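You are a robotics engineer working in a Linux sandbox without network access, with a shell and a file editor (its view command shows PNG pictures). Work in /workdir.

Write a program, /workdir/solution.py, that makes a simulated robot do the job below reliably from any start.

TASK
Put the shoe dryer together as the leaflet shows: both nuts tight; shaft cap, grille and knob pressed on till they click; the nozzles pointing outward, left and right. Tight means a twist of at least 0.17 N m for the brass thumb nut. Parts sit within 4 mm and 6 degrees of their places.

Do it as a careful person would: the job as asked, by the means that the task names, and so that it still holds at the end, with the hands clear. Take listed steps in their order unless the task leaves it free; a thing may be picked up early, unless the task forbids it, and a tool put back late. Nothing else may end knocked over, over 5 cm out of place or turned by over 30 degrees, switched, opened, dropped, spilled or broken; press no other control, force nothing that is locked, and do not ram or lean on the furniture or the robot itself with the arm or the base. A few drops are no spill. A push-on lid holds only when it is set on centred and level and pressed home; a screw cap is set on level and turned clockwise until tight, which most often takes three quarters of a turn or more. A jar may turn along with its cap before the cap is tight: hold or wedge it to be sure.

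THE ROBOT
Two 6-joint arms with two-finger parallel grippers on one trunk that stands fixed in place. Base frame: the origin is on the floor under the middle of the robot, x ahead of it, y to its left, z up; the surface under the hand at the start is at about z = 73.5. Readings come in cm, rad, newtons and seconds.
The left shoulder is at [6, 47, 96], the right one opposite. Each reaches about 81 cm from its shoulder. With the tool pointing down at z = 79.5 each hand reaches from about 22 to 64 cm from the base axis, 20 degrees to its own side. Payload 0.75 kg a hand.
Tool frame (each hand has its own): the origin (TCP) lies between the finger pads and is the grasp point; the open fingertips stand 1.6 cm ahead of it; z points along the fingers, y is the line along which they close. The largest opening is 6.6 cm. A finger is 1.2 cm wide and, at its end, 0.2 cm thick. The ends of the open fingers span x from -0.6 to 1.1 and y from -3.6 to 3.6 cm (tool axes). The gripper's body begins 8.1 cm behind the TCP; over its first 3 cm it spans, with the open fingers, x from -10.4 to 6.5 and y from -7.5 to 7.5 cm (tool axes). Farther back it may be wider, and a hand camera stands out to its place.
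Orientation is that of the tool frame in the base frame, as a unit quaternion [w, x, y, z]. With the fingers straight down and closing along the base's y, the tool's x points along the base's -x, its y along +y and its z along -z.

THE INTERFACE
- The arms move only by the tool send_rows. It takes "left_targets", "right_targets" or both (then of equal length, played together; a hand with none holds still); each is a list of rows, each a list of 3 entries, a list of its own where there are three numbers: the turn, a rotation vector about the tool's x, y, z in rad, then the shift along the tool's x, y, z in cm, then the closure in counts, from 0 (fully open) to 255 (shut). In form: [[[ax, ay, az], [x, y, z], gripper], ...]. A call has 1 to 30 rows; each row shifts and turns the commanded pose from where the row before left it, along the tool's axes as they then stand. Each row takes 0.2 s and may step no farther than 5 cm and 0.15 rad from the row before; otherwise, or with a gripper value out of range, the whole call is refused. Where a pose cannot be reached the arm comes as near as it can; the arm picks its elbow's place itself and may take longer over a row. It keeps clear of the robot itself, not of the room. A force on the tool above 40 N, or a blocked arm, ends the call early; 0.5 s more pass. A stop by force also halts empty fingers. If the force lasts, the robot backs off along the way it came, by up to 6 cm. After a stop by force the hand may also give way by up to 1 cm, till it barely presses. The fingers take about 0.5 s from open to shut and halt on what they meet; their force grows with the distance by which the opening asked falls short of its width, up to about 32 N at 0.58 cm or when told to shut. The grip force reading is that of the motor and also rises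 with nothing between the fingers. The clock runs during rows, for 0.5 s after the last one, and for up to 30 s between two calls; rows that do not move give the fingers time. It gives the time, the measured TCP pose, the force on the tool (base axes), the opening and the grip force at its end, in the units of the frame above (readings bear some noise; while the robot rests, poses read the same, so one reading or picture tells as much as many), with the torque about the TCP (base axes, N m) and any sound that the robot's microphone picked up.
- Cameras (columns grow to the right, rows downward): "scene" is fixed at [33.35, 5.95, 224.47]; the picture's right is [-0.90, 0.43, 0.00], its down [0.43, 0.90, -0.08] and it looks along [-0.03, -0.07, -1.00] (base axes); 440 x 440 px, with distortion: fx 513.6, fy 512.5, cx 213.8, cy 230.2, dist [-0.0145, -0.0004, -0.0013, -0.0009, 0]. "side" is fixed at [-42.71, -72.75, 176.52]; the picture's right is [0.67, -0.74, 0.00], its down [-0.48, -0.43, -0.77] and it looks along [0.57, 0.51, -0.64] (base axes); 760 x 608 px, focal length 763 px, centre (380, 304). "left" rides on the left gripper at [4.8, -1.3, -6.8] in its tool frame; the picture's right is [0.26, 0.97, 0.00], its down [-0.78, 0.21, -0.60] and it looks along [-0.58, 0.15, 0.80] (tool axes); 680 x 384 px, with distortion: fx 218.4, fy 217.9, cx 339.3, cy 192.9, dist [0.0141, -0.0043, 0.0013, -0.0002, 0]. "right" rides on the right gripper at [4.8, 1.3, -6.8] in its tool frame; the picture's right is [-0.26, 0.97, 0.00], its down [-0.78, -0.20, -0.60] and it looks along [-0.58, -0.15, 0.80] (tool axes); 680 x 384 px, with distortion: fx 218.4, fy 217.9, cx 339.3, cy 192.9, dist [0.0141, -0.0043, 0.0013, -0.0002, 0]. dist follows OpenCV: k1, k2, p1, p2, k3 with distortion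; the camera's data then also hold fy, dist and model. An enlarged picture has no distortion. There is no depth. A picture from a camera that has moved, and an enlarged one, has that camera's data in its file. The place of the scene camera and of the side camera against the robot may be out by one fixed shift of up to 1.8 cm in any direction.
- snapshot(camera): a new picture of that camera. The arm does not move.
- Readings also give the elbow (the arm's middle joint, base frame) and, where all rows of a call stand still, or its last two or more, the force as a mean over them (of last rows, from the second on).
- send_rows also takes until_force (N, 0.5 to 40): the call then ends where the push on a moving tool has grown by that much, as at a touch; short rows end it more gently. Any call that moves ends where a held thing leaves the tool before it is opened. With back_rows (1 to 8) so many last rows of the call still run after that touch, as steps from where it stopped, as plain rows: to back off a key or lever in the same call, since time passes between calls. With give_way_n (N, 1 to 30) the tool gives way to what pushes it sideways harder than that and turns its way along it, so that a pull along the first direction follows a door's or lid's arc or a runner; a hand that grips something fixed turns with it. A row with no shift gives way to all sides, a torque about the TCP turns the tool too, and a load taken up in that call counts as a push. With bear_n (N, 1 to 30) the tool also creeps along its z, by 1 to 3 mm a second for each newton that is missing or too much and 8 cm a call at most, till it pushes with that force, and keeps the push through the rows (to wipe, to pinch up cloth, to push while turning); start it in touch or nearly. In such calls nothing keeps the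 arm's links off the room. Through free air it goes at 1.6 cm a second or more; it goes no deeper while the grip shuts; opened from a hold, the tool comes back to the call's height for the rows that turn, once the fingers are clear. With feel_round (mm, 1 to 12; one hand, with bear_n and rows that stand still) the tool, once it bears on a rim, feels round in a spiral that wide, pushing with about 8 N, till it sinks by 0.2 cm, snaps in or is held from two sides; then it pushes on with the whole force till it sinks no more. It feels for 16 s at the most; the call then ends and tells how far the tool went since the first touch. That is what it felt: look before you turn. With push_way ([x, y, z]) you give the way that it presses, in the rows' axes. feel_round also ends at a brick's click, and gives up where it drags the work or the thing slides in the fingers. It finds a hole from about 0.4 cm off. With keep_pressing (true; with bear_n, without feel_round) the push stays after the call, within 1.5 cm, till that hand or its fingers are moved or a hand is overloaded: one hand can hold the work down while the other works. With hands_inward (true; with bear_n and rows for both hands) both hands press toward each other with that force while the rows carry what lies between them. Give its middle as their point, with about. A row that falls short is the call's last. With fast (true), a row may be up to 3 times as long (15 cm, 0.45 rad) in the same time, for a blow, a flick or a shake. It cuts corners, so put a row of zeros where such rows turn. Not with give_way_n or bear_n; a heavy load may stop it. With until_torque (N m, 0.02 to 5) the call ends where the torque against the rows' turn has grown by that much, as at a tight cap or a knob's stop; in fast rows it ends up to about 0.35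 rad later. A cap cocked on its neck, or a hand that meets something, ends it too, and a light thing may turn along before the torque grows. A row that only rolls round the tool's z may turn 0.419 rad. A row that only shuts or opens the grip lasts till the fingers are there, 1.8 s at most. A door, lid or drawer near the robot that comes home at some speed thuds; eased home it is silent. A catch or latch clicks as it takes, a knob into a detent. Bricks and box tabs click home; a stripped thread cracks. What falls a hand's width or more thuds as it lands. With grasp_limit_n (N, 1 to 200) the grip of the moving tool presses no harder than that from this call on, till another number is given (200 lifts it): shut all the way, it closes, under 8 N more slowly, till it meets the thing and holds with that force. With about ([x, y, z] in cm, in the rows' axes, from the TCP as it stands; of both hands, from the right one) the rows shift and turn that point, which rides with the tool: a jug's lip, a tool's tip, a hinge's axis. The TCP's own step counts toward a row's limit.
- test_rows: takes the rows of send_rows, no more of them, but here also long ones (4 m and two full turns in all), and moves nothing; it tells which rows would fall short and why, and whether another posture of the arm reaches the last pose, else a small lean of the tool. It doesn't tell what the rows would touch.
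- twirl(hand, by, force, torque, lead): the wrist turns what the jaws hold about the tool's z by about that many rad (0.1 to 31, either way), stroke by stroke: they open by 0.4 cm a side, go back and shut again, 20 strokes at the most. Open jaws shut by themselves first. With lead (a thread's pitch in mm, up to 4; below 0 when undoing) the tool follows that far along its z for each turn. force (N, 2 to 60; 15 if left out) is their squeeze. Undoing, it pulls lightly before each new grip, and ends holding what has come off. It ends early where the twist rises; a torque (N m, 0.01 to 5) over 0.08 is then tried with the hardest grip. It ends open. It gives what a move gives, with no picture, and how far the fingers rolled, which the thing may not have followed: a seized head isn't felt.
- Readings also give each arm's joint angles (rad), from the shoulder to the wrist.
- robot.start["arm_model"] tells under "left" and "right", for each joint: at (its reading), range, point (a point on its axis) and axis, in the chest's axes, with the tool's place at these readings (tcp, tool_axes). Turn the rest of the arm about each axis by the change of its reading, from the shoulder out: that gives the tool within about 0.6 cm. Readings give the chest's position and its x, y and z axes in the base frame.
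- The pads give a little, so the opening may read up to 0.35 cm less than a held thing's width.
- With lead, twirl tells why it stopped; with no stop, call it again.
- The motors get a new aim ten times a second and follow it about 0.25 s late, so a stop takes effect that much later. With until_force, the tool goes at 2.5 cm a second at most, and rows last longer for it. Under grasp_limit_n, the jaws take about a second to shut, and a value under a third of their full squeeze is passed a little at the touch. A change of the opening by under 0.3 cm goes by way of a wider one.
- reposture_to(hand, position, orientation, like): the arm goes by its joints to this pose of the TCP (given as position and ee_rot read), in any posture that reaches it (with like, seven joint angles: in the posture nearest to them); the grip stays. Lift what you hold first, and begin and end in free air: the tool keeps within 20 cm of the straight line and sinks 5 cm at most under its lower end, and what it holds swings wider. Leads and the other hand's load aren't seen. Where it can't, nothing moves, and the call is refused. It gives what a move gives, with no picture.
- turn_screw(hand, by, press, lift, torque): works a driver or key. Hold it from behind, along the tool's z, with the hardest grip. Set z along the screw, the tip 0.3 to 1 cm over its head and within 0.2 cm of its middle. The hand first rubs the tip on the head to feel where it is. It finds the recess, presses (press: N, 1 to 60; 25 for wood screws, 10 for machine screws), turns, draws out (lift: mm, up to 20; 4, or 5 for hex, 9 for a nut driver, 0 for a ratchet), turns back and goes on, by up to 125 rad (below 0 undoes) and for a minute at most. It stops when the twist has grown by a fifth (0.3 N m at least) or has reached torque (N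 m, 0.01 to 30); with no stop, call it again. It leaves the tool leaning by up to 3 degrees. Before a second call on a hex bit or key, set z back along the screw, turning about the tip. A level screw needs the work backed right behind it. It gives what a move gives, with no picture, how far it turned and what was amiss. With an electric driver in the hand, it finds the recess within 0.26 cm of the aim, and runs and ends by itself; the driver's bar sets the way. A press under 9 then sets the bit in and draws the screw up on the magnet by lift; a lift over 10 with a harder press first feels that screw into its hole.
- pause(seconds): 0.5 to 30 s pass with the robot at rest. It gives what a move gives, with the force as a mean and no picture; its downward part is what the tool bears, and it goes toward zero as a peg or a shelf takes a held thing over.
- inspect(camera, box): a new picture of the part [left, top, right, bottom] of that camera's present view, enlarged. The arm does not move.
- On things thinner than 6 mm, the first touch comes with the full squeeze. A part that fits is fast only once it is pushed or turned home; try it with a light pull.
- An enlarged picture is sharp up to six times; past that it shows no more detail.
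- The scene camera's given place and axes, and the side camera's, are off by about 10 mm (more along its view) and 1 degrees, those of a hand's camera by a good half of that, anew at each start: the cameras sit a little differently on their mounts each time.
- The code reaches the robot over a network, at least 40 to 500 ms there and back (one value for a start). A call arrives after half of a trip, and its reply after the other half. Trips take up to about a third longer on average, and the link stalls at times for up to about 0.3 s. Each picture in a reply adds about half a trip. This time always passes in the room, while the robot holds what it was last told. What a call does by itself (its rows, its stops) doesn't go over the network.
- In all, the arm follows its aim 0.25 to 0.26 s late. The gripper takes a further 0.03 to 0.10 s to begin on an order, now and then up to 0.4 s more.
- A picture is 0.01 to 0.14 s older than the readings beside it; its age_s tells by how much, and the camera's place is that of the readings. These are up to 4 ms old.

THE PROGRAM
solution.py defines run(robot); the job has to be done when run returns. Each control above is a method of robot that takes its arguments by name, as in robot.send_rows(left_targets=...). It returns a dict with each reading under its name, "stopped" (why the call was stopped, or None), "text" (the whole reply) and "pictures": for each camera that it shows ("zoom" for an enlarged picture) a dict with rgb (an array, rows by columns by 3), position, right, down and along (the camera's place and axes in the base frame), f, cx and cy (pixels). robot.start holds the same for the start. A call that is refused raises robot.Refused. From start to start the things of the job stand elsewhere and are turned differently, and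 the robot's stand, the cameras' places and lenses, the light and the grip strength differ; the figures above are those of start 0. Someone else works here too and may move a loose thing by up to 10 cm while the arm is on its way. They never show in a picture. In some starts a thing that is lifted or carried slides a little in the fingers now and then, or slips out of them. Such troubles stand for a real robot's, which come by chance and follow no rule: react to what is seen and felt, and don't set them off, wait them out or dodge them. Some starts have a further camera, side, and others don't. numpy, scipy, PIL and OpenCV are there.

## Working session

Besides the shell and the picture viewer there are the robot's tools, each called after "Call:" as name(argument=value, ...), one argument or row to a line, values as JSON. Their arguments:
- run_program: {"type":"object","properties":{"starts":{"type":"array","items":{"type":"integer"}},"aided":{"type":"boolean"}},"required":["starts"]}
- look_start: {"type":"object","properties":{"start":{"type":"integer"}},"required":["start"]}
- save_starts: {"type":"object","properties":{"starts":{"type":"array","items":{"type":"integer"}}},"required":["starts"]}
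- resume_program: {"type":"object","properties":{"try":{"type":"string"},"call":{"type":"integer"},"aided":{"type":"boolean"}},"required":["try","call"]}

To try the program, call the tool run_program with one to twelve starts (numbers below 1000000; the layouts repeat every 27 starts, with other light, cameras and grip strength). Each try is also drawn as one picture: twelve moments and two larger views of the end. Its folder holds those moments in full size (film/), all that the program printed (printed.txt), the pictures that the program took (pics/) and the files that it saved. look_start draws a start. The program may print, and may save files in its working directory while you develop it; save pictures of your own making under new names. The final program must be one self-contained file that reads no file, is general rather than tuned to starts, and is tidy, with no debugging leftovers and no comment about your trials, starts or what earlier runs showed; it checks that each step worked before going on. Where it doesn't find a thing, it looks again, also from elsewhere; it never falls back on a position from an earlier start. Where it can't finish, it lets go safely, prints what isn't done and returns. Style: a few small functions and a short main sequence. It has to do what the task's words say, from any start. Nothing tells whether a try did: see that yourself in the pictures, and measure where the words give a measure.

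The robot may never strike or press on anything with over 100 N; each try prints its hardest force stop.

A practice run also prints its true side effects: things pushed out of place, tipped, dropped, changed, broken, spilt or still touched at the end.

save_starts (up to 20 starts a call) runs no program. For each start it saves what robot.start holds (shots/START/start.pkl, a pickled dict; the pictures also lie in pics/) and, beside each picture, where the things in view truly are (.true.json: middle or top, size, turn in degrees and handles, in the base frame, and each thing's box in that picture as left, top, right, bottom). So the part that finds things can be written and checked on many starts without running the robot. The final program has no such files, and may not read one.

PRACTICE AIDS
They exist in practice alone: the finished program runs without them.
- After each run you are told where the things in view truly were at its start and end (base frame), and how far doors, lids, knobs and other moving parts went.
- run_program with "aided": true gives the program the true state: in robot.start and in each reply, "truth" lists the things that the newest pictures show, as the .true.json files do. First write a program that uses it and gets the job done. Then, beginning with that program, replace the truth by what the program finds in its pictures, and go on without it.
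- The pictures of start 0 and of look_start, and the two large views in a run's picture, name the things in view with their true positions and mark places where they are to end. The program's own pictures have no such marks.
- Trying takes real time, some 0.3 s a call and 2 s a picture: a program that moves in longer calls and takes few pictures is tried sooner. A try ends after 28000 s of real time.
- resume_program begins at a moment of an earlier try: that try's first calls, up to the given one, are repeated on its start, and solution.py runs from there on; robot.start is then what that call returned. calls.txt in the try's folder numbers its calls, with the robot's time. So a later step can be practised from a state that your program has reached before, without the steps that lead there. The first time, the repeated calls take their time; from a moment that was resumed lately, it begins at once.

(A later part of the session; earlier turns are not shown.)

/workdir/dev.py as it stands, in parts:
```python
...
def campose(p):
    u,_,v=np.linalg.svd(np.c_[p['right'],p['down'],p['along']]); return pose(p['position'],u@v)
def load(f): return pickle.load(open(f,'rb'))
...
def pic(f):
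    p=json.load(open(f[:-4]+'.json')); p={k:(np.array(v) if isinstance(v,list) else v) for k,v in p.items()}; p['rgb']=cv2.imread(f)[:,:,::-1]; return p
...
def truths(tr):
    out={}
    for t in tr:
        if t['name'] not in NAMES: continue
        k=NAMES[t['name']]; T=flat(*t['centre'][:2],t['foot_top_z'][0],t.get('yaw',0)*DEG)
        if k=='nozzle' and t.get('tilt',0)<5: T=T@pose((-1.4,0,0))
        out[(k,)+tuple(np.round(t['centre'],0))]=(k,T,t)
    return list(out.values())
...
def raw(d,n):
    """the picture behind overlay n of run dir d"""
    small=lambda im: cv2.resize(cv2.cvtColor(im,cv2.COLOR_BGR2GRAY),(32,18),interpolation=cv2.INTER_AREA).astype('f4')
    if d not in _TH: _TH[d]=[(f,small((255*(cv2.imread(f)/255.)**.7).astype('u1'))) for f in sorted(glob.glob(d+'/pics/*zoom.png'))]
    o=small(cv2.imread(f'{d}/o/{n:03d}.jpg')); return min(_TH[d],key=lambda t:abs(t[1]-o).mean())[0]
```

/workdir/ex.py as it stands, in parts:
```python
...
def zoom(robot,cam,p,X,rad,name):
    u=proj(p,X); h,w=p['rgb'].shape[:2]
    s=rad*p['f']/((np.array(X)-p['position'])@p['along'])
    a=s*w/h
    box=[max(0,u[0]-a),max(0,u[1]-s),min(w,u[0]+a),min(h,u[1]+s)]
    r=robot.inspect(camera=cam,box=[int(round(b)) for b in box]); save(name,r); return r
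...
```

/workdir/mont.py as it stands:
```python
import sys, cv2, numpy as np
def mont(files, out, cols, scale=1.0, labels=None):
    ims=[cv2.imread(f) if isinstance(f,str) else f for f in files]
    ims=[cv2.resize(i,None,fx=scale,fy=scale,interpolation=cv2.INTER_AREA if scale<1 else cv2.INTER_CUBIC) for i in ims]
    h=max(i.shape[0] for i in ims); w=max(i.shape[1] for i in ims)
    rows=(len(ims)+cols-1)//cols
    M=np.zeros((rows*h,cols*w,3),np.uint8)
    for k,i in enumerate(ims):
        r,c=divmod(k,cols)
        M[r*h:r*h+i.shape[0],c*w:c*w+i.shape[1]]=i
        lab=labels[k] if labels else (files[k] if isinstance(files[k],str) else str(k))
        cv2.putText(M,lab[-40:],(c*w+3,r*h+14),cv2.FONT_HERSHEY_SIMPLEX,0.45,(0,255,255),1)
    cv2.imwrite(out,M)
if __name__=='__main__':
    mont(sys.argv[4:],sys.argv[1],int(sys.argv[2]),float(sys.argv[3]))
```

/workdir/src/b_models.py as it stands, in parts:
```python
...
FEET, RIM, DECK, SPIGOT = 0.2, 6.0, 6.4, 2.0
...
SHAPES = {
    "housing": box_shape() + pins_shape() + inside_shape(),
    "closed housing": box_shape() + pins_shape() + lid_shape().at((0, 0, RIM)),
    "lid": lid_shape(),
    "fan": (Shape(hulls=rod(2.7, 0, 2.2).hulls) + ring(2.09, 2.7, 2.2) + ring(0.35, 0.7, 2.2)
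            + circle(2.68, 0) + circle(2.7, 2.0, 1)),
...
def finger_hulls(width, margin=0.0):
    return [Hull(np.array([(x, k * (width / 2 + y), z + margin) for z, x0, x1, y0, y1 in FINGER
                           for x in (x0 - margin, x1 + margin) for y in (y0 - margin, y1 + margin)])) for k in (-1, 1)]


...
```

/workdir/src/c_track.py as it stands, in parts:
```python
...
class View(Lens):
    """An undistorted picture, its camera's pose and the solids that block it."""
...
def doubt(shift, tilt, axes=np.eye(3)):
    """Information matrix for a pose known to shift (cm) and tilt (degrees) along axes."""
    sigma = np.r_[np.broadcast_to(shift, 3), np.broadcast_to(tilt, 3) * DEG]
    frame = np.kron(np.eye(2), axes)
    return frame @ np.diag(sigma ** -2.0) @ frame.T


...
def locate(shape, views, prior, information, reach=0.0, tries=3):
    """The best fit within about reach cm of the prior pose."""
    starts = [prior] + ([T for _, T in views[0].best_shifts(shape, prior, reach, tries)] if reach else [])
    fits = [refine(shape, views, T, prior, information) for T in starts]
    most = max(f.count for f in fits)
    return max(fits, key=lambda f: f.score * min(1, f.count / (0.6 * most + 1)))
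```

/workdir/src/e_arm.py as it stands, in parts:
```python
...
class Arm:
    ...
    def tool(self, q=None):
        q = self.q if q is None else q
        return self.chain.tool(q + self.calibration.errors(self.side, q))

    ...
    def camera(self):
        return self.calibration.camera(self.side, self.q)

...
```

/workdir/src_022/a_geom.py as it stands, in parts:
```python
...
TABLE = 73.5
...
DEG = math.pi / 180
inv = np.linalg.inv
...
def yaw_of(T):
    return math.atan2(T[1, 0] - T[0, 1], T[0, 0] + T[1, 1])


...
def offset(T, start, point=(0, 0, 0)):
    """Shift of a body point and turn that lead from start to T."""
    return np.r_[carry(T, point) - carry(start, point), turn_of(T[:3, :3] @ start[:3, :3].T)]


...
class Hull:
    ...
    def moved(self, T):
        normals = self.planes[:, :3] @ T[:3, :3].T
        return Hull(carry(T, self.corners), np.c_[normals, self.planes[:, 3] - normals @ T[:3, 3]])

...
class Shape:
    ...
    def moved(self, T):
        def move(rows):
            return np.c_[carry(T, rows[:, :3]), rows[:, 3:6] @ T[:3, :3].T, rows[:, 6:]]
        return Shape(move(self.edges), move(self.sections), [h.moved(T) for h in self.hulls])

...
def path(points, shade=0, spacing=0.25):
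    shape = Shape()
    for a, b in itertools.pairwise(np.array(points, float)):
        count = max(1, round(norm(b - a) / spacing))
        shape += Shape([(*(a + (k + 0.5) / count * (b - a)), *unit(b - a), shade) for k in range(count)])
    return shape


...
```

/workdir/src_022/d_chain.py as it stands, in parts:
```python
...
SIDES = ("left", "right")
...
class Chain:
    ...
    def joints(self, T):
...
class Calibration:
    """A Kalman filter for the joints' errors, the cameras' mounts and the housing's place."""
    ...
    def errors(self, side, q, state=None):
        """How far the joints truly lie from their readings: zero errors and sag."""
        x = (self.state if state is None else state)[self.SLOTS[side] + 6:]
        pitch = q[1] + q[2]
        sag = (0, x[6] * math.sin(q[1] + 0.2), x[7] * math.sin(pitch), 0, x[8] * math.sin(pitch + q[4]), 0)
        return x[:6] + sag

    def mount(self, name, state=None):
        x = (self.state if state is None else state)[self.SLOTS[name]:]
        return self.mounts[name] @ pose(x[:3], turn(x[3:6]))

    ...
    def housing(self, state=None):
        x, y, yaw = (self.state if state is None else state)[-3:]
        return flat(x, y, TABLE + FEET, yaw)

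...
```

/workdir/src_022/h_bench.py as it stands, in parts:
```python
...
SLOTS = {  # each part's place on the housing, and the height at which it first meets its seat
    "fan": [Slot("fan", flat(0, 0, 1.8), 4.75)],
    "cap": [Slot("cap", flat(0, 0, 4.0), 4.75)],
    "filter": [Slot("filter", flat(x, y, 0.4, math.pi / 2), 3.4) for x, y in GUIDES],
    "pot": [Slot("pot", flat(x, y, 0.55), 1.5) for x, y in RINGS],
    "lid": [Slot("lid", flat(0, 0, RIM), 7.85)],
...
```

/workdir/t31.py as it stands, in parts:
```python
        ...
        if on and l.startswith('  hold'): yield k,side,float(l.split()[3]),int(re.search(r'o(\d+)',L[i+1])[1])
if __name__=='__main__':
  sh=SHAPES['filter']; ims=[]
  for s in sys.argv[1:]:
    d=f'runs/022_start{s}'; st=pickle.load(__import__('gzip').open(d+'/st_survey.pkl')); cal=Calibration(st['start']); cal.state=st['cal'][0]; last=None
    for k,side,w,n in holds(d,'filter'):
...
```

```bash
cd /workdir && rm -f v/a.png; python - <<'E'
import cv2,numpy as np
fs=['022_start27/o/135','022_start46/o/030','022_start46/o/067','022_start46/o/072','022_start53/o/082','022_start53/o/088']
ims=[cv2.resize(cv2.imread(f'runs/{f}.jpg'),(680,385)) for f in fs]
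cv2.imwrite('v/a.png',np.vstack([np.hstack(ims[i:i+2]) for i in (0,2,4)]))
E
for a in "27 135" "46 030" "53 088"; do set -- $a; grep -B6 -A10 "o$2" runs/022_start$1/log.txt | cut -c1-140; echo ----; done
```

```text
   ease 0.61 left 0.34 [-2.1  4.7 -0.9] stopped in row 2 (left hand): the force 
   ease 0.34 left 0.31 [-0.7  2.   0.5] stopped in row 1 (left hand): the force 
  hold 0.66 351 5.08 [ 0.04  0.    0.01  0.45 -0.42  0.11]
     [o134]
   in [ 0.09 -0.08 -0.03]
  housing 0.15 417 [-1.47 -1.67  3.25] [ -3.25   1.77 -10.99]
     [o135]
Trouble: the housing is not where it was
  travel left [ 24.  66. 106.] risk 1.1 31
  housing 0.09 658 [  0.51 -17.5    0.01] [  0.    -0.   -12.59]
     [o136]
  found long tube 0.53 [ 60.25 -32.14  73.5 ] 1.0
  found long tube 0.52 [ 54.17 -23.94  73.5 ] 1.0
  found nozzle 0.61 [ 33.8  -23.27  73.47] 1.0
  found nozzle 0.56 [ 60.38 -49.44  73.49] 1.0
  found nozzle 0.55 [ 43.15 -23.95  73.44] 1.0
  found nozzle 0.53 [ 32.82 -45.53  73.47] 1.0
----
   press 26 [ 0.1  -0.06 -0.21] [ 4.2  5.6 25.3] [-0.3   3.57  1.62 -0.93  0.17  0.36]
   press 28 [ 0.11 -0.06 -0.22] [-1.3 -0.1 23.7] [-0.39  3.77  1.01 -0.77 -0.07 -0.06]
   press 30 [ 0.1  -0.06 -0.22] [-1.9 -0.3 26. ] [-0.31  4.31  1.6  -0.79  0.43 -0.07]
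   press 32 [ 0.13 -0.08 -0.24] [ 2.9  4.4 30.5] [-0.14  4.69  2.51 -0.74  0.62 -0.36]
   press 34 [ 0.13 -0.09 -0.24] [ 3.2  4.9 30.8] [-0.14  4.94  2.22 -0.82  0.42 -0.1 ]
  housing 0.24 371 [ 0.15 -0.26 -0.16] [ 0.16 -0.91 11.64]
     [o030]
  hold 0.74 66 1.3 [-0.04  0.01 -0.03 -0.29 -1.52  0.35]
     [o031]
  seat 0.11 199 [0. 0. 0.] load off [-0.08 -0.53  2.71  0.21  0.84 -0.01]
     [o032]
  hold 0.73 66 1.3 [ 0.   -0.   -0.01 -0.11 -0.32  0.12]
     [o033]
  seat 0.11 133 [0. 0. 0.] load off [-0.05  0.09  1.81  0.66  0.08  0.  ]
     [o034]
      0 [-0.05  0.09] 1.06 [-3.1 -4.9  0.8] [-0.66 -0.08 -0.  ]
      1 [0.01 0.17] 0.83 [-2.2 -4.7  0.8] [-0.54  0.18 -0.09]
----
   ease 1.54 left 0.33 [-1.3  2.   0.3] stopped in row 4 (left hand): the force 
   ease 0.33 left 0.38 [ 0.5 -0.9  0.4] stopped in row 1 (left hand): the force 
  hold 0.78 332 5.09 [ 0.02  0.    0.01  0.21  0.15 -0.09]
     [o087]
   in [-0.02  0.04  0.07]
  housing 0.21 329 [-2.8   1.49  1.97] [-2.07  2.49 -4.72]
     [o088]
  track lid 0.76 499 [ 0.05  0.03 -0.21] [-0.21  0.06  0.35]
     [o089]
  FINAL lid False [ 0.03  0.07 -0.14 -0.01  0.12  0.46]
== done lid call 309 cpu 99 wall 825
MOVE nut right True 2.7 [ 34.7  -35.91  75.34] [-0.03 -0.26 -0.97] [41.27  1.59 80.1 ]
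  travel left [ 24.  66. 106.] risk 1.0 30
  travel right [ 34.8  -35.01  79.72] risk 0.9 25
  track nut 0.81 141 [0.08 0.07 0.06] [ 0.   -0.07 -0.  ]
     [o090]
  track nut 0.75 141 [-0.01 -0.04  0.02] [-0.07 -0.05 -0.05]
----
```

View /workdir/v/a.png

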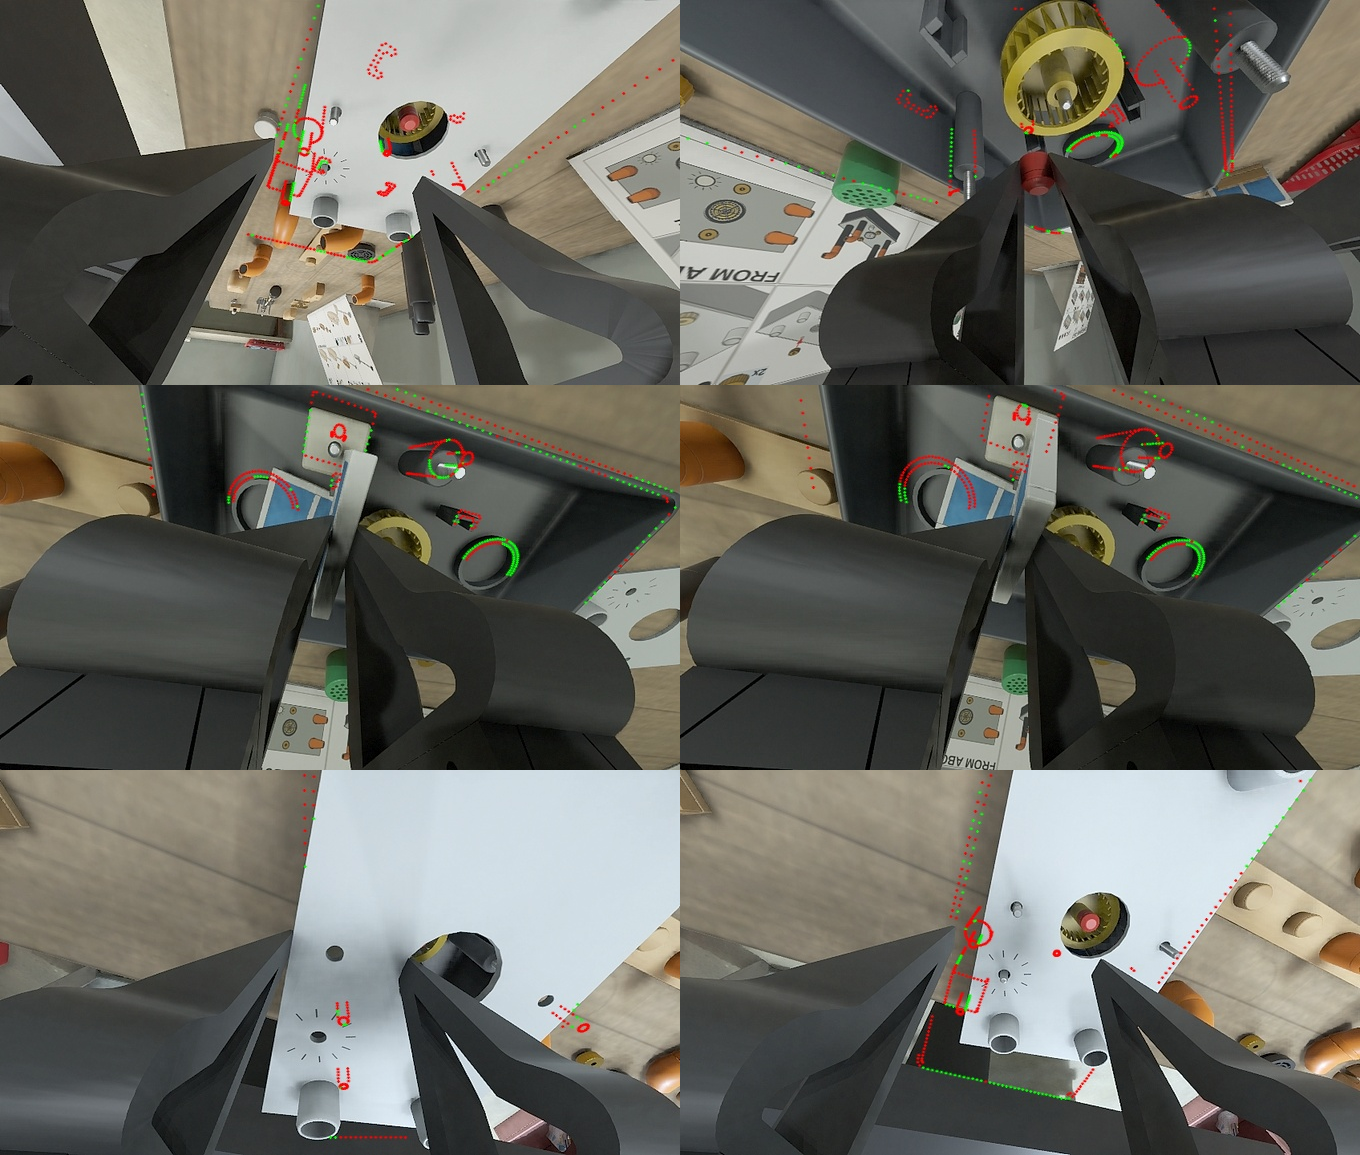

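```bash
cd /workdir && grep -v "\[o[0-9]" runs/022_start46/log.txt | awk '/MOVE fan/{f=1} f' | grep -v "^      [0-9]" | head -90 | cut -c1-140; grep -n "housing" runs/022_start46/log.txt | cut -c1-110 | head -60
```

```text
MOVE fan left True 3.0 [20.89 19.49 75.44] [-0.12 -0.   -0.99] [38.36  6.82 75.5 ]
  travel left [21.41 19.49 80.63] risk 1.4 35
  track fan 0.59 220 [2.08 0.87 0.21] [ 0.22  0.05 -0.01]
  track fan 0.55 278 [-0.18 -0.17 -0.14] [0.35 0.46 0.65]
   ease 1.52 left 0.14 [ 0.2 -0.6  0.7] None
  at pick [-0.11  0.08 -0.03]
  hold 0.56 232 5.13 [ 0.23 -0.08 -0.12  0.22 -0.09 -0.06]
  travel left [37.74  6.82 83.27] risk 1.0 21
  housing 0.77 341 [1.71 0.75 0.05] [0.62 1.01 4.4 ]
  hold 0.66 238 5.13 [ 0.01 -0.01 -0.   -0.07  0.15  0.02]
  seat 0.76 343 [ 0.05 -0.06  0.1 ] load off [-1.84 -0.8   6.02 -0.84 -0.54 -0.01]
  hold 0.77 237 5.13 [ 0.   -0.   -0.01  0.15 -0.01 -0.04]
  seat 0.71 390 [ 0.07 -0.18  0.01] load off [-0.12  0.04  3.81  0.13 -0.15 -0.12]
   ease 2.68 left 0.26 [ 2.4 -2.1  4.1] stopped in row 6 (left hand): the force 
   ease 0.26 left 0.29 [-0.6  1.8  3.2] stopped in row 1 (left hand): the force 
  hold 0.68 239 5.13 [-0.02  0.01  0.02 -0.12 -0.34  0.03]
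   in [ 0.04 -0.08 -0.04]
  housing 0.7 521 [ 0.05 -0.23 -0.09] [0.11 0.78 0.16]
  track fan 0.74 269 [ 0.05  0.05 -0.09] [ 0.41  0.2  -0.  ]
  FINAL fan False [-0.02 -0.06 -0.11  0.13  0.68 -0.  ]
== done fan call 76 cpu 56 wall 320
MOVE cap right True 5.2 [20.04 -5.66 75.59] [-0.49 -0.1  -0.87] [40.58  7.21 77.7 ]
  travel left [ 24.  66. 106.] risk 1.0 29
  travel right [21.58 -5.33 79.31] risk 1.5 36
  track cap 0.56 116 [-0.01  0.1  -0.14] [0.14 0.06 1.91]
  track cap 0.63 116 [-0.03 -0.04 -0.11] [ 0.17 -0.03  0.63]
   ease 1.8 left 0.12 [1.2 0.8 1.4] None
  at pick [ 0.04 -0.01 -0.11]
  hold 0.73 66 1.31 [-0.01  0.04 -0.2   0.06 -0.81 -0.08]
  travel right [40.55  7.04 83.25] risk 1.7 28
  housing 0.31 429 [-1.44 -0.24 -0.58] [1.49 0.15 1.49]
  hold 0.74 67 1.3 [-0.04 -0.    0.03 -0.06 -0.75  0.07]
  seat 0.09 302 [0. 0. 0.] load off [-0.26 -0.35  3.22 -0.28  0.69 -0.  ]
  hold 0.72 67 1.3 [ 0.01  0.   -0.   -0.06  0.15  0.07]
  seat 0.1 115 [0. 0. 0.] load off [-0.23  0.08  1.41 -0.03  0.54  0.  ]
   ease 0.37 left 0.21 [-3.1 -6.3  2.1] None
   ease 0.21 left 0.23 [-1.2 -0.9  3.8] None
   ease 0.23 left 0.23 [-1.9 -3.3  2.2] None
   ease 0.23 left 0.22 [-2.7 -3.   4.4] None
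   press 6 [-0.03  0.06 -0.12] [ 0.  -0.4  5.8] [-0.05  1.15  0.84  0.24 -0.12 -0.46]
   press 8 [-0.06  0.03 -0.14] [4.  4.8 8.7] [-0.06  1.4   0.87  0.07  0.13 -0.2 ]
   press 10 [-0.06  0.02 -0.14] [-2.9 -1.4  9.6] [-0.16  1.29  0.74  0.31 -0.82 -0.52]
   press 12 [-0.07  0.06 -0.15] [ 0.6 -0.4 12.3] [ 0.01  1.56  1.04  0.08 -0.09 -0.03]
   press 14 [-0.07  0.04 -0.15] [-0.9 -0.6 13.1] [-0.01  1.69  1.22 -0.11 -0.12 -0.27]
   press 16 [-0.07  0.   -0.16] [ 2.6  3.2 12.2] [ 0.04  1.9   1.68 -0.06 -0.08 -0.08]
   press 18 [-0.05  0.   -0.19] [ 4.9  6.7 16.5] [ 0.04  2.31  1.71 -0.38  0.01  0.14]
   press 20 [-0.04 -0.01 -0.2 ] [ 0.   0.  17.8] [-0.1   2.4   1.44  0.12 -0.79 -0.55]
   press 22 [-0.04  0.02 -0.21] [-0.3 -0.6 20.4] [-0.08  2.8   1.58 -0.22 -0.2  -0.04]
   press 24 [-0.04  0.02 -0.21] [ 3.2  4.6 21.3] [-0.07  3.22  1.65 -0.48  0.43 -0.04]
   press 26 [-0.03  0.01 -0.21] [-0.3  1.  21.1] [-0.12  3.45  1.72 -0.32 -0.06 -0.13]
   press 28 [-0.04  0.01 -0.22] [ 3.4  3.5 26. ] [-0.04  3.93  2.43 -0.38  0.08 -0.13]
   press 30 [-0.04 -0.01 -0.23] [ 1.   1.8 26. ] [-0.11  4.17  2.35 -0.5  -0.24 -0.11]
   press 32 [-0.04 -0.   -0.26] [ 3.2  7.  29.9] [-0.08  4.66  2.5  -0.77  0.18 -0.  ]
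   press 34 [-0.03  0.03 -0.28] [ 0.6 -0.3 31.4] [-0.05  4.79  2.31 -0.49 -0.34  0.01]
  housing 0.3 421 [-1.9  -0.19 -0.29] [-1.36  3.9  -0.63]
  hold 0.74 66 1.3 [-0.04  0.   -0.01 -0.35 -0.39  0.43]
  seat 0.09 268 [0. 0. 0.] load off [-0.16 -0.08  2.95 -0.6   1.2  -0.01]
  hold 0.75 66 1.3 [ 0.    0.   -0.   -0.11 -0.02  0.13]
  seat 0.08 251 [0. 0. 0.] load off [ 0.42  0.46  2.54  0.95 -0.62  0.  ]
   ease 0.7 left 0.21 [-1.7 -3.   2.1] None
   ease 0.21 left 0.22 [-0.8 -3.5  2.8] None
   ease 0.22 left 0.21 [-0.6 -2.6  3.1] None
   ease 0.21 left 0.19 [-0.9 -2.2  3.6] None
   press 6 [ 0.03 -0.03 -0.11] [ 0.8 -1.3  6.5] [ 0.11  1.34  0.32 -0.21  0.13  0.09]
   press 8 [ 0.05 -0.05 -0.13] [3.6 4.  7.7] [ 0.04  1.46  0.48 -0.46  0.26  0.37]
   press 10 [ 0.1  -0.09 -0.15] [0.3 0.5 7.7] [ 0.01  1.52  0.26 -0.5  -0.23  0.24]
   press 12 [ 0.1  -0.09 -0.16] [ 1.2  0.2 11.1] [-0.01  1.78  0.78 -0.37 -0.29  0.06]
   press 14 [ 0.09 -0.09 -0.17] [ 0.6  1.1 11.8] [-0.04  2.06  0.78 -0.83 -0.02  0.68]
   press 16 [ 0.11 -0.1  -0.18] [ 3.3  5.6 17.5] [-0.05  2.38  1.01 -0.73  0.16  0.16]
   press 18 [ 0.1  -0.07 -0.18] [-1.  -0.7 14.6] [-0.08  2.27  0.58 -0.53 -0.48  0.38]
   press 20 [ 0.1  -0.05 -0.19] [ 4.4  3.8 18.9] [-0.03  2.78  0.97 -0.71  0.23  0.33]
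   press 22 [ 0.11 -0.07 -0.2 ] [-1.6 -1.3 20.9] [-0.28  2.98  0.68 -0.31 -0.1  -0.36]
   press 24 [ 0.1  -0.05 -0.2 ] [ 2.3  0.5 20.6] [-0.21  3.17  1.34 -0.42  0.04 -0.06]
   press 26 [ 0.1  -0.06 -0.21] [ 4.2  5.6 25.3] [-0.3   3.57  1.62 -0.93  0.17  0.36]
   press 28 [ 0.11 -0.06 -0.22] [-1.3 -0.1 23.7] [-0.39  3.77  1.01 -0.77 -0.07 -0.06]
   press 30 [ 0.1  -0.06 -0.22] [-1.9 -0.3 26. ] [-0.31  4.31  1.6  -0.79  0.43 -0.07]
   press 32 [ 0.13 -0.08 -0.24] [ 2.9  4.4 30.5] [-0.14  4.69  2.51 -0.74  0.62 -0.36]
   press 34 [ 0.13 -0.09 -0.24] [ 3.2  4.9 30.8] [-0.14  4.94  2.22 -0.82  0.42 -0.1 ]
  housing 0.24 371 [ 0.15 -0.26 -0.16] [ 0.16 -0.91 11.64]
  hold 0.74 66 1.3 [-0.04  0.01 -0.03 -0.29 -1.52  0.35]
  seat 0.11 199 [0. 0. 0.] load off [-0.08 -0.53  2.71  0.21  0.84 -0.01]
  hold 0.73 66 1.3 [ 0.   -0.   -0.01 -0.11 -0.32  0.12]
  seat 0.11 133 [0. 0. 0.] load off [-0.05  0.09  1.81  0.66  0.08  0.  ]
   ease 0.67 left 0.24 [-3.9 -6.4  2.1] None
   ease 0.24 left 0.4 [ 0.2 -0.4  0.3] stopped in row 1 (right hand): the force
   press 6 [ 0.24  0.23 -0.12] [4.1 6.2 4.2] [-0.1  -0.5   2.45  0.14 -1.19 -0.78]
   press 8 [ 0.25  0.22 -0.12] [-1.1 -0.5  2.9] [-0.09 -0.35  2.23  0.13 -1.86 -0.76]
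   press 10 [ 0.29  0.23 -0.18] [1.6 2.3 9.4] [ 0.01  0.21  2.83 -0.09 -1.04 -0.67]
   press 12 [ 0.3   0.22 -0.18] [2.9 3.4 9.2] [-0.04  0.38  2.83  0.11 -1.21 -0.94]
   press 14 [ 0.3   0.23 -0.2 ] [ 2.   2.7 12.3] [-0.05  0.62  2.99 -0.19 -1.48 -0.66]
5:  found housing 0.6 [37.44  8.25 73.7 ] 1.0
7:  housing 0.61 902 [ 1.86 -0.67  0.51] [ 1.22 -1.45 -1.69]
10:  housing 0.62 905 [-0.07  0.14 -0.23] [ 0.36 -0.1   0.42]
14:  housing 0.58 874 [-0.9   1.26  0.43] [0.53 4.68 9.57]
17:  housing 0.65 858 [-0.16 -0.19 -0.19] [-0.61  1.36 -0.16]
20:  housing 0.63 929 [-1.49 -0.58 -0.  ] [-0.01  0.01 -4.53]
58:  housing 0.77 341 [1.71 0.75 0.05] [0.62 1.01 4.4 ]
87:  housing 0.7 521 [ 0.05 -0.23 -0.09] [0.11 0.78 0.16]
105:  housing 0.31 429 [-1.44 -0.24 -0.58] [1.49 0.15 1.49]
144:  housing 0.3 421 [-1.9  -0.19 -0.29] [-1.36  3.9  -0.63]
185:  housing 0.24 371 [ 0.15 -0.26 -0.16] [ 0.16 -0.91 11.64]
230:  housing 0.6 919 [-2.02 -0.5  -0.  ] [-0.    0.   -1.41]
262:  housing 0.68 437 [-0.01 -0.1  -0.01] [-0.12 -0.3   0.2 ]
300:  housing 0.65 563 [0.03 0.08 0.01] [-0.   -0.02 -0.15]
316:  housing 0.44 318 [ 0.01  0.24 -0.44] [-1.89 -0.17 13.82]
365:  housing 0.52 442 [ 1.24  0.09 -0.03] [  0.48  -0.8  -11.99]
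371:  housing 0.5 545 [-0.03 -0.07 -0.06] [ 0.15 -0.29  0.01]
379:  housing 0.54 912 [-1.85 -0.35 -0.  ] [-0.01  0.   -0.25]
410:  housing 0.27 448 [1.65 0.17 0.29] [-0.27 -2.8  -1.04]
465:  housing 0.2 423 [ 1.48 -0.2   0.74] [-1.7  -3.73 -1.33]
467:Trouble: the housing is not where it was
476:  housing 0.55 899 [-0.05 -0.04 -0.  ] [-0.01  0.01 -0.01]
503:  housing 0.55 899 [-0.05 -0.04 -0.  ] [-0.01  0.01 -0.01]
537:  housing 0.38 243 [-0.17  0.72 -0.19] [  0.53  -0.06 -12.18]
592:  housing 0.44 318 [ 1.92 -0.27 -0.08] [ 0.27  0.41 11.98]
615:  housing 0.65 415 [ 0.06 -0.1   0.02] [-0.08  0.11  0.59]
622:  housing 0.54 915 [-1.89 -0.41 -0.  ] [-0.01  0.01  0.  ]
653:  housing 0.33 348 [-0.28  0.68  0.17] [ -0.37  -0.48 -13.44]
708:  housing 0.4 327 [-1.56  0.09 -0.41] [ 0.73 -0.11 -7.92]
746:  housing 0.42 324 [-1.83  0.6  -0.34] [ 0.64 -0.38 -8.4 ]
810:  housing 0.19 925 [ 0.11 -1.37 -0.  ] [-0.    0.01 13.83]
827:  AUDIT housing [37.   5.7 77.5] 0 3.4
838:  housing 0.18 925 [ 0.11 -1.37 -0.  ] [-0.    0.   13.82]
854:  AUDIT housing [37.   5.7 77.5] 0 3.4
```

```bash
cd /workdir && python - <<'E'
from dev import *
for s in (27,31,35,46,47,53):
    d=load(f'runs/022_start{s}/over0.pkl')
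    a=[t for t in d['start'].get('truth',[]) if 'housing' in t['name']][:1]; b=[t for t in d['truth'] if 'housing' in t['name']][:1]
    print(s,[(t['centre'],t.get('yaw')) for t in a+b])
    for k in (1,2):
        f=f'runs/022_start{s}/over{k}.pkl'
        if os.path.exists(f): print('    ',[(t['centre'],t.get('yaw')) for t in load(f)['truth'] if 'housing' in t['name']][:1])
E
for s in 27 31 35 46 47 53; do echo $s; grep "housing" runs/022_start$s/log.txt | head -7 | cut -c1-100; done; head -30 runs/022_start46/log.txt | cut -c1-120; head -30 runs/022_start46/calls.txt | cut -c1-200
```

```text
27 [([41.8, -4.6, 77.5], -83.0), ([41.8, -4.6, 77.5], -83.0)]
     [([39.2, -4.8, 77.5], -82.0)]
     [([39.2, -4.8, 77.5], -82.0)]
31 [([39.2, -9.2, 77.5], 177.0), ([39.2, -9.2, 77.5], 177.0)]
     [([39.2, -9.2, 77.5], 177.0)]
     [([39.2, -9.3, 77.5], 177.0)]
35 [([44.5, -3.0, 77.5], -87.0), ([44.5, -3.0, 77.5], -87.0)]
     [([35.9, -3.0, 77.5], -88.0)]
     [([36.0, -3.1, 77.5], -87.0)]
46 [([39.0, 6.5, 77.5], -90.0), ([39.0, 6.5, 77.5], -90.0)]
     [([39.0, 6.5, 77.5], -90.0)]
     [([38.6, 6.4, 77.5], -92.0)]
47 [([43.4, 2.9, 77.5], -94.0), ([43.4, 2.9, 77.5], -94.0)]
     [([34.6, 1.4, 77.5], -93.0)]
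     [([34.6, 1.3, 77.5], -93.0)]
53 [([50.2, -4.3, 77.5], -174.0), ([50.2, -4.3, 77.5], -174.0)]
     [([41.5, -3.8, 77.5], -172.0)]
     [([41.7, -3.8, 77.5], -173.0)]
27
  found housing 0.29 [45.71 -2.61 73.7 ] 1.0
  housing 0.57 789 [-3.79 -1.04  0.33] [ 1.22 -0.16 -2.84]
  housing 0.61 836 [-0.13  0.   -0.04] [ 0.13  0.14 -0.12]
  housing 0.63 942 [-0.81 -0.99  0.74] [-2.88  2.25  4.13]
  housing 0.64 998 [ 0.13 -0.13 -0.06] [-0.57  0.45  0.05]
  housing 0.56 421 [-0.03  0.02 -0.01] [-0.01  0.01  0.19]
  housing 0.54 511 [-0.21 -0.11 -0.17] [ 0.56 -0.2   0.05]
31
  found housing 0.24 [40.24 -6.82 73.7 ] 1.0
  housing 0.65 897 [-0.74 -2.17  0.04] [-0.45 -1.57 -6.16]
  housing 0.59 916 [0.12 0.04 0.07] [-0.1  -0.22 -0.18]
  housing 0.48 863 [-0.75 -0.72  0.89] [-4.46  5.74  4.49]
  housing 0.51 874 [-0.16 -0.02  0.31] [ 1.12  0.84 -0.56]
  housing 0.63 525 [-1.06 -1.41 -0.03] [0.2  0.22 0.87]
  housing 0.62 525 [-0.03 -0.11  0.06] [0.19 0.25 0.01]
35
  found housing 0.61 [42.77 -4.15 73.7 ] 1.0
  housing 0.59 1018 [ 3.06  1.33 -0.03] [-0.95 -2.9  -0.76]
  housing 0.59 964 [-0.15  0.13  0.03] [-0.04  0.04  0.13]
  housing 0.6 958 [ 1.01  0.55 -0.38] [ 2.24  0.28 -0.43]
  housing 0.63 990 [-0.25 -0.2  -0.02] [-0.18  1.19 -0.27]
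  housing 0.63 965 [ 0. -0. -0.] [ 0.01 -0.    0.02]
  housing 0.6 480 [-0.25  0.07 -0.02] [ 0.32 -0.54  0.04]
46
  found housing 0.6 [37.44  8.25 73.7 ] 1.0
  housing 0.61 902 [ 1.86 -0.67  0.51] [ 1.22 -1.45 -1.69]
  housing 0.62 905 [-0.07  0.14 -0.23] [ 0.36 -0.1   0.42]
  housing 0.58 874 [-0.9   1.26  0.43] [0.53 4.68 9.57]
  housing 0.65 858 [-0.16 -0.19 -0.19] [-0.61  1.36 -0.16]
  housing 0.63 929 [-1.49 -0.58 -0.  ] [-0.01  0.01 -4.53]
  housing 0.77 341 [1.71 0.75 0.05] [0.62 1.01 4.4 ]
47
  found housing 0.47 [43.    1.11 73.7 ] 1.0
  housing 0.58 974 [0.06 1.2  0.18] [-0.74  1.59 -0.08]
  housing 0.62 953 [-0.16  0.19 -0.17] [ 0.56  0.77 -0.2 ]
  housing 0.61 937 [-0.64  0.44  0.12] [ 0.84 -0.85 -1.99]
  housing 0.57 999 [ 0.08 -0.03 -0.13] [ 0.12 -0.76  0.19]
  housing 0.65 941 [0.   0.   0.01] [-0.   -0.01 -0.01]
  housing 0.63 501 [-0.06  0.1  -0.19] [-0.21  0.08 -0.  ]
53
  found housing 0.53 [47.9  -5.7  73.71] 1.0
  housing 0.62 914 [ 2.52  0.43 -0.47] [-1.55 -0.25  1.13]
  housing 0.62 920 [-0.06 -0.2   0.01] [-0.81  0.26 -0.1 ]
  housing 0.55 851 [-0.    0.82 -1.38] [ 3.58 -2.08 -4.81]
  housing 0.57 853 [0.   0.06 0.25] [ 0.2   0.04 -0.25]
  housing 0.66 924 [-0.    0.    0.01] [ 0.03  0.01 -0.  ]
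  housing 0.72 517 [0.06 0.19 0.26] [-0.31 -0.48 -0.08]
left fingers 0.85 [-0.82 -0.35 -0.26]
left fingers 0.84 [-0.02 -0.   -0.01]
right fingers 0.92 [ 0.45  0.76 -0.21]
right fingers 0.92 [ 0.    0.02 -0.01]
  found housing 0.6 [37.44  8.25 73.7 ] 1.0
  travel right [34.85  3.76 97.02] risk 1.1 32
  housing 0.61 902 [ 1.86 -0.67  0.51] [ 1.22 -1.45 -1.69]
     [o000]
  travel right [34.85  3.76 97.02] risk 0.6 17
  housing 0.62 905 [-0.07  0.14 -0.23] [ 0.36 -0.1   0.42]
     [o001]
  travel right [ 24. -66. 106.] risk 1.1 31
  travel left [38.06  6.84 97.7 ] risk 1.0 29
  housing 0.58 874 [-0.9   1.26  0.43] [0.53 4.68 9.57]
     [o002]
  travel left [38.06  6.84 97.7 ] risk 0.6 16
  housing 0.65 858 [-0.16 -0.19 -0.19] [-0.61  1.36 -0.16]
     [o003]
  travel left [ 24.  66. 106.] risk 1.0 29
  housing 0.63 929 [-1.49 -0.58 -0.  ] [-0.01  0.01 -4.53]
     [o004]
  found lid 0.58 [41.11 39.23 73.49] 1.0
  found long tube 0.62 [ 21.15 -22.89  73.5 ] 1.0
  found long tube 0.6 [ 49.94 -22.76  73.5 ] 1.0
  found nozzle 0.67 [ 38.54 -18.55  73.46] 1.0
  found nozzle 0.67 [ 38.18 -25.52  73.44] 1.0
  found nozzle 0.59 [ 45.03 -39.05  73.38] 1.0
  found nozzle 0.52 [ 50.68 -20.76  75.63] -0.13
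  found short tube 0.64 [ 28.49 -30.14  73.5 ] 1.0
  found short tube 0.61 [55.74 -9.9  73.5 ] 1.0
1 1.4 s send_rows
2 7.3 s send_rows
3 7.6 s inspect
4 8.8 s inspect
5 10.9 s send_rows
6 17.5 s send_rows
7 17.8 s inspect
8 19.2 s inspect
9 19.9 s inspect
10 20.3 s inspect
11 20.8 s inspect
12 21.2 s inspect
13 21.7 s inspect
14 22.1 s inspect
15 22.5 s inspect
16 23.0 s inspect
17 23.5 s inspect
18 35.5 s send_rows
19 36.7 s send_rows
20 37.0 s inspect
21 44.2 s send_rows
22 44.5 s inspect
23 52.4 s send_rows
24 53.5 s send_rows
25 60.6 s send_rows
26 60.9 s inspect
27 67.3 s send_rows
28 67.6 s inspect
29 75.4 s send_rows
30 81.8 s send_rows
```

```bash
cd /workdir && ls runs/022_start46/pics | head -30; cat runs/022_start46/pics/026_zoom.json; cat > t33.py <<'E'
from dev import *
import gzip,io,contextlib
def replay(d,gate=True,quiet=False):
    st=pickle.load(gzip.open(d+'/st_survey.pkl')); start=st['start']; ov=load(d+'/over0.pkl')
    fs=sorted(glob.glob(d+'/pics/*zoom.png')); P=[(int(os.path.basename(f)[:3]),pic(f)) for f in fs[:30]]
    cal=Calibration(start); out=[]
    hand=[(n,p) for n,p in P if p['position'][2]<130]
    H=[T for k,T,t in truths(ov['truth']) if k=='housing'][0]; H[2,3]=TABLE+FEET
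    return st,start,cal,hand,H,[(n,p) for n,p in P if p['position'][2]>130]
if __name__=='__main__':
  for s in sys.argv[1:]:
    st,start,cal,hand,H,scene=replay(f'runs/022_start{s}')
    x,C=st['cal']; print(s,'housing est',x[-3:-1],x[-1]/DEG,'truth',H[:2,3],yaw_of(H)/DEG)
    for side in SIDES:
        k=cal.SLOTS[side]; print('  ',side,'mount',x[k:k+3],x[k+3:k+6]/DEG,'joints',x[k+6:k+12]/DEG,'sag',x[k+12:k+15]/DEG)
    print('   scene',x[30:33],x[33:36]/DEG)
    for (n,p),side in zip(hand[4:8],['right','right','left','left']):
        q=cal.chains[side].joints(campose(p)@inv(cal.mounts[side]))
        V=View(p,cal.camera(side,q,x),[h.moved(cal.chains[side].tool(q+cal.errors(side,q,x))) for h in finger_hulls(6.6,.1)])
        f=locate(SHAPES['housing'],[V],cal.housing(x),doubt(1,2),2)
        true_cam=H@inv(f.T)@V.camera; tool=true_cam@inv(cal.mount(side,x)); e=offset(tool,cal.chains[side].tool(q))
        print('     ',n,side,q,round(f.score,2),'tool err',e[:3],e[3:]/DEG,'joint err',(cal.chains[side].joints(tool)-q)/DEG)
E
python t33.py 27 31 35 46 47 53
```

```text
000_left.json
000_left.png
000_right.json
000_right.png
000_scene.json
000_scene.png
000_side.json
000_side.png
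004_zoom.json
004_zoom.png
005_zoom.json
005_zoom.png
009_zoom.json
009_zoom.png
010_zoom.json
010_zoom.png
011_zoom.json
011_zoom.png
012_zoom.json
012_zoom.png
013_zoom.json
013_zoom.png
014_zoom.json
014_zoom.png
015_zoom.json
015_zoom.png
016_zoom.json
016_zoom.png
017_zoom.json
017_zoom.png
27 housing est [41.72 -4.44] -82.8340174434577 truth [41.8 -4.6] -83.0
   left mount [-0.56 -0.12 -0.23] [-0.25  0.36 -0.35] joints [-0.49  0.28  0.07  2.8   0.58  3.56] sag [0.15 0.05 0.03]
   right mount [ 0.06  0.12 -1.89] [-0.39  0.08 -0.15] joints [ 0.22  0.1  -0.03 -1.01  0.72 -0.94] sag [ 0.06 -0.02 -0.01]
   scene [ 0.8 -0.  -0.6] [0.15 1.43 0.5 ]
      23 right [ 0.71  0.66  0.95  0.19  1.39 -0.88] 0.56 tool err [-0.05 -0.51 -0.27] [-1.45 -0.03  1.04] joint err [-0.03  0.03  0.24 -1.    0.83 -0.92]
      26 right [0.71 0.62 0.98 0.22 1.37 0.71] 0.61 tool err [ 0.01 -0.36 -0.2 ] [-1.42 -0.15  1.32] joint err [ 0.04  0.37 -0.52 -1.    1.2  -1.04]
      31 left [-0.95  0.67  0.96 -0.01  1.3   0.62] 0.63 tool err [ 0.56  0.31 -0.55] [ 3.18 -2.26 -4.19] joint err [-0.35  1.41 -1.61  2.91  1.45  3.8 ]
      34 left [-0.95  0.62  0.95 -0.06  1.3   2.13] 0.64 tool err [ 0.29 -0.   -0.5 ] [ 3.17 -3.15 -4.02] joint err [-0.94  1.3  -1.56  3.54  1.11  3.19]
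31 housing est [38.74 -8.83] 177.3355796282342 truth [39.2 -9.2] 177.0
   left mount [ 0.32  0.24 -0.02] [-0.61  0.28  0.13] joints [-0.63 -0.26 -0.18  5.59  0.39  3.7 ] sag [-0.1  -0.11  0.01]
   right mount [ 0.36 -0.38  0.54] [-0.43  0.23  0.45] joints [ 0.07  0.07  0.01  0.88  0.63 -6.98] sag [0.01 0.01 0.02]
   scene [-0.79 -0.56  1.53] [-1.34 -0.15  0.74]
      22 right [ 0.87  0.66  0.9  -0.02  1.61 -0.7 ] 0.65 tool err [ 0.1  -0.19 -0.03] [0.25 1.51 6.91] joint err [-0.59  0.49 -0.8   0.96  1.   -7.51]
      25 right [ 0.86  0.63  0.89 -0.02  1.59 -2.16] 0.59 tool err [ 0.01 -0.02 -0.17] [-0.03  0.99  6.75] joint err [-0.36  0.57 -0.68  0.92  0.72 -7.08]
      32 left [-0.8   0.42  1.34 -0.39  1.06  0.91] 0.5 tool err [-0.12 -0.57 -0.18] [ 2.87 -5.48 -4.58] joint err [-2.17  0.5  -1.26  5.43 -0.42  1.76]
      35 left [-0.79  0.41  1.32 -0.51  1.04 -0.72] 0.51 tool err [-0.45 -0.73 -0.7 ] [ 2.4  -6.71 -4.19] joint err [-2.63 -0.07  0.56  5.51 -2.82  2.24]
35 housing est [44.41 -3.07] -88.04755819409462 truth [44.5 -3. ] -87.0
   left mount [ 0.26 -0.17 -0.17] [-0.24 -0.44 -0.2 ] joints [-0.05 -0.17  0.09 -0.97 -1.41  0.13] sag [-0.08  0.06  0.  ]
   right mount [-0.21 -0.3  -0.35] [-0.55  0.13  0.38] joints [-1.12 -0.01  0.05  1.97  1.75 -0.85] sag [-0.01  0.03  0.01]
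   scene [-0.99 -0.08 -0.06] [ 0.2  -0.45  0.62]
      22 right [ 0.71  0.46  1.12  0.18  1.42 -0.87] 0.59 tool err [ 0.32 -0.75 -0.04] [0.56 2.85 1.09] joint err [-1.86  1.11 -1.58  2.54  2.86 -2.45]
      25 right [0.71 0.44 1.1  0.16 1.39 0.7 ] 0.6 tool err [ 0.17 -0.76 -0.11] [0.61 2.66 1.19] joint err [-1.78  0.65 -0.79  2.66  2.29 -2.58]
      30 left [-0.89  0.63  1.01 -0.03  1.28  0.68] 0.6 tool err [-0.31 -0.34  0.16] [-2.1  -0.72  1.04] joint err [-0.31 -1.61  2.85 -0.48 -3.35 -1.25]
      33 left [-0.91  0.6   1.   -0.01  1.3   2.24] 0.63 tool err [-0.29 -0.28  0.19] [-1.99 -0.81  1.03] joint err [-0.34 -1.67  2.88 -0.23 -3.29 -1.38]
46 housing est [38.36  6.82] -89.16235495321179 truth [39.   6.5] -90.0
   left mount [0.1  0.75 0.28] [-0.64  0.01 -0.02] joints [-0.67  0.19  0.08  3.15 -3.32  3.51] sag [ 0.11  0.05 -0.  ]
   right mount [-0.77 -0.13 -0.35] [-0.44 -0.37 -0.06] joints [-0.21  0.08 -0.04  0.8   1.71 -1.78] sag [ 0.08 -0.03  0.  ]
   scene [ 0.7   0.43 -0.01] [ 0.33  0.5  -0.17]
      24 right [ 1.06  0.7   0.89 -0.02  1.34 -1.03] 0.6 tool err [ 0.36 -0.85 -0.3 ] [-1.1   1.44  0.79] joint err [-1.1   0.03  0.29  1.1   1.33 -1.96]
      27 right [ 1.05  0.66  0.87 -0.02  1.3   0.55] 0.63 tool err [ 0.33 -0.73 -0.14] [-1.6   1.43  0.7 ] joint err [-0.93  0.72 -1.41  0.91  2.77 -1.69]
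      33 left [-0.91  0.6   1.02  0.02  1.55  0.66] 0.58 tool err [ 0.04 -1.16 -0.42] [-0.51 -4.63 -9.75] joint err [-2.05 -0.76  2.24  3.41 -5.06  7.23]
      36 left [-0.89  0.57  1.   -0.04  1.61  2.17] 0.65 tool err [ 0.06 -1.23 -0.31] [-0.37 -5.   -9.35] joint err [-2.29 -0.33  1.1   3.83 -4.06  7.07]
47 housing est [43.91  2.88] -93.4660232786558 truth [43.4  2.9] -94.0
   left mount [-0.01 -0.06  0.89] [-0.06  0.09 -1.04] joints [ 0.51  0.14  0.02 -0.69 -0.6  -1.82] sag [ 0.08  0.02 -0.  ]
   right mount [-0.72  0.03  1.34] [-0.18  0.05 -0.49] joints [ 0.17  0.1   0.09 -0.67 -1.7  -0.67] sag [ 0.07  0.06 -0.  ]
   scene [0.28 0.71 1.43] [-0.48  0.56 -0.69]
      23 right [ 0.81  0.67  0.96  0.17  1.36 -0.79] 0.58 tool err [-0.18  0.23 -0.29] [ 0.65 -1.65 -0.11] joint err [ 0.59 -1.28  2.92 -0.76 -3.32  0.24]
      26 right [ 0.8   0.65  0.91  0.19  1.42 -2.35] 0.61 tool err [-0.27  0.4  -0.15] [ 0.16 -1.93 -0.16] joint err [ 1.   -1.11  2.25 -1.4  -2.76  0.67]
      33 left [-0.71  0.57  0.95 -0.18  1.48  0.87] 0.61 tool err [-0.09  0.19 -0.22] [-1.08  0.9   1.88] joint err [ 0.53 -0.89  2.11 -1.24 -1.48 -1.15]
      36 left [-0.71  0.52  0.97 -0.19  1.5  -0.67] 0.57 tool err [ 0.11  0.11 -0.1 ] [-0.73  1.19  1.73] joint err [ 0.58  0.07  0.21 -1.13 -0.11 -1.26]
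53 housing est [50.46 -4.66] -173.6710576525544 truth [50.2 -4.3] -174.0
   left mount [-0.31 -0.82 -0.43] [-0.25  0.38  0.34] joints [ 0.49 -0.36 -0.13 -2.37 -0.9  -3.68] sag [-0.12 -0.08 -0.  ]
   right mount [-0.14  0.45 -0.43] [-0.03  0.13  0.18] joints [-0.39 -0.24 -0.02  1.03 -0.42  0.57] sag [-0.09 -0.01 -0.  ]
   scene [-1.06 -0.24  2.13] [ 0.84 -0.44 -0.11]
      22 right [ 0.71  0.44  1.16  0.08  1.32 -0.87] 0.62 tool err [-0.15  0.29  0.32] [ 1.36  0.06 -1.36] joint err [ 0.08 -0.59  0.53  0.75 -0.9   1.38]
      25 right [0.72 0.43 1.13 0.06 1.35 0.71] 0.62 tool err [-0.25  0.21  0.18] [ 2.    0.04 -1.07] joint err [-0.12 -1.17  1.8   1.32 -1.98  0.85]
      30 left [-0.76  0.38  1.42 -0.17  0.89  0.89] 0.55 tool err [-0.02  0.22  0.89] [-3.25  2.17  3.94] joint err [ 0.88 -1.36  0.98 -2.73 -0.7  -2.66]
      33 left [-0.78  0.38  1.37 -0.13  0.91 -0.63] 0.57 tool err [-0.09  0.04  0.67] [-3.81  1.94  3.9 ] joint err [ 0.71 -1.38  1.58 -2.88 -1.83 -2.74]cat: runs/022_start46/pics/026_zoom.json: No such file or directory
```

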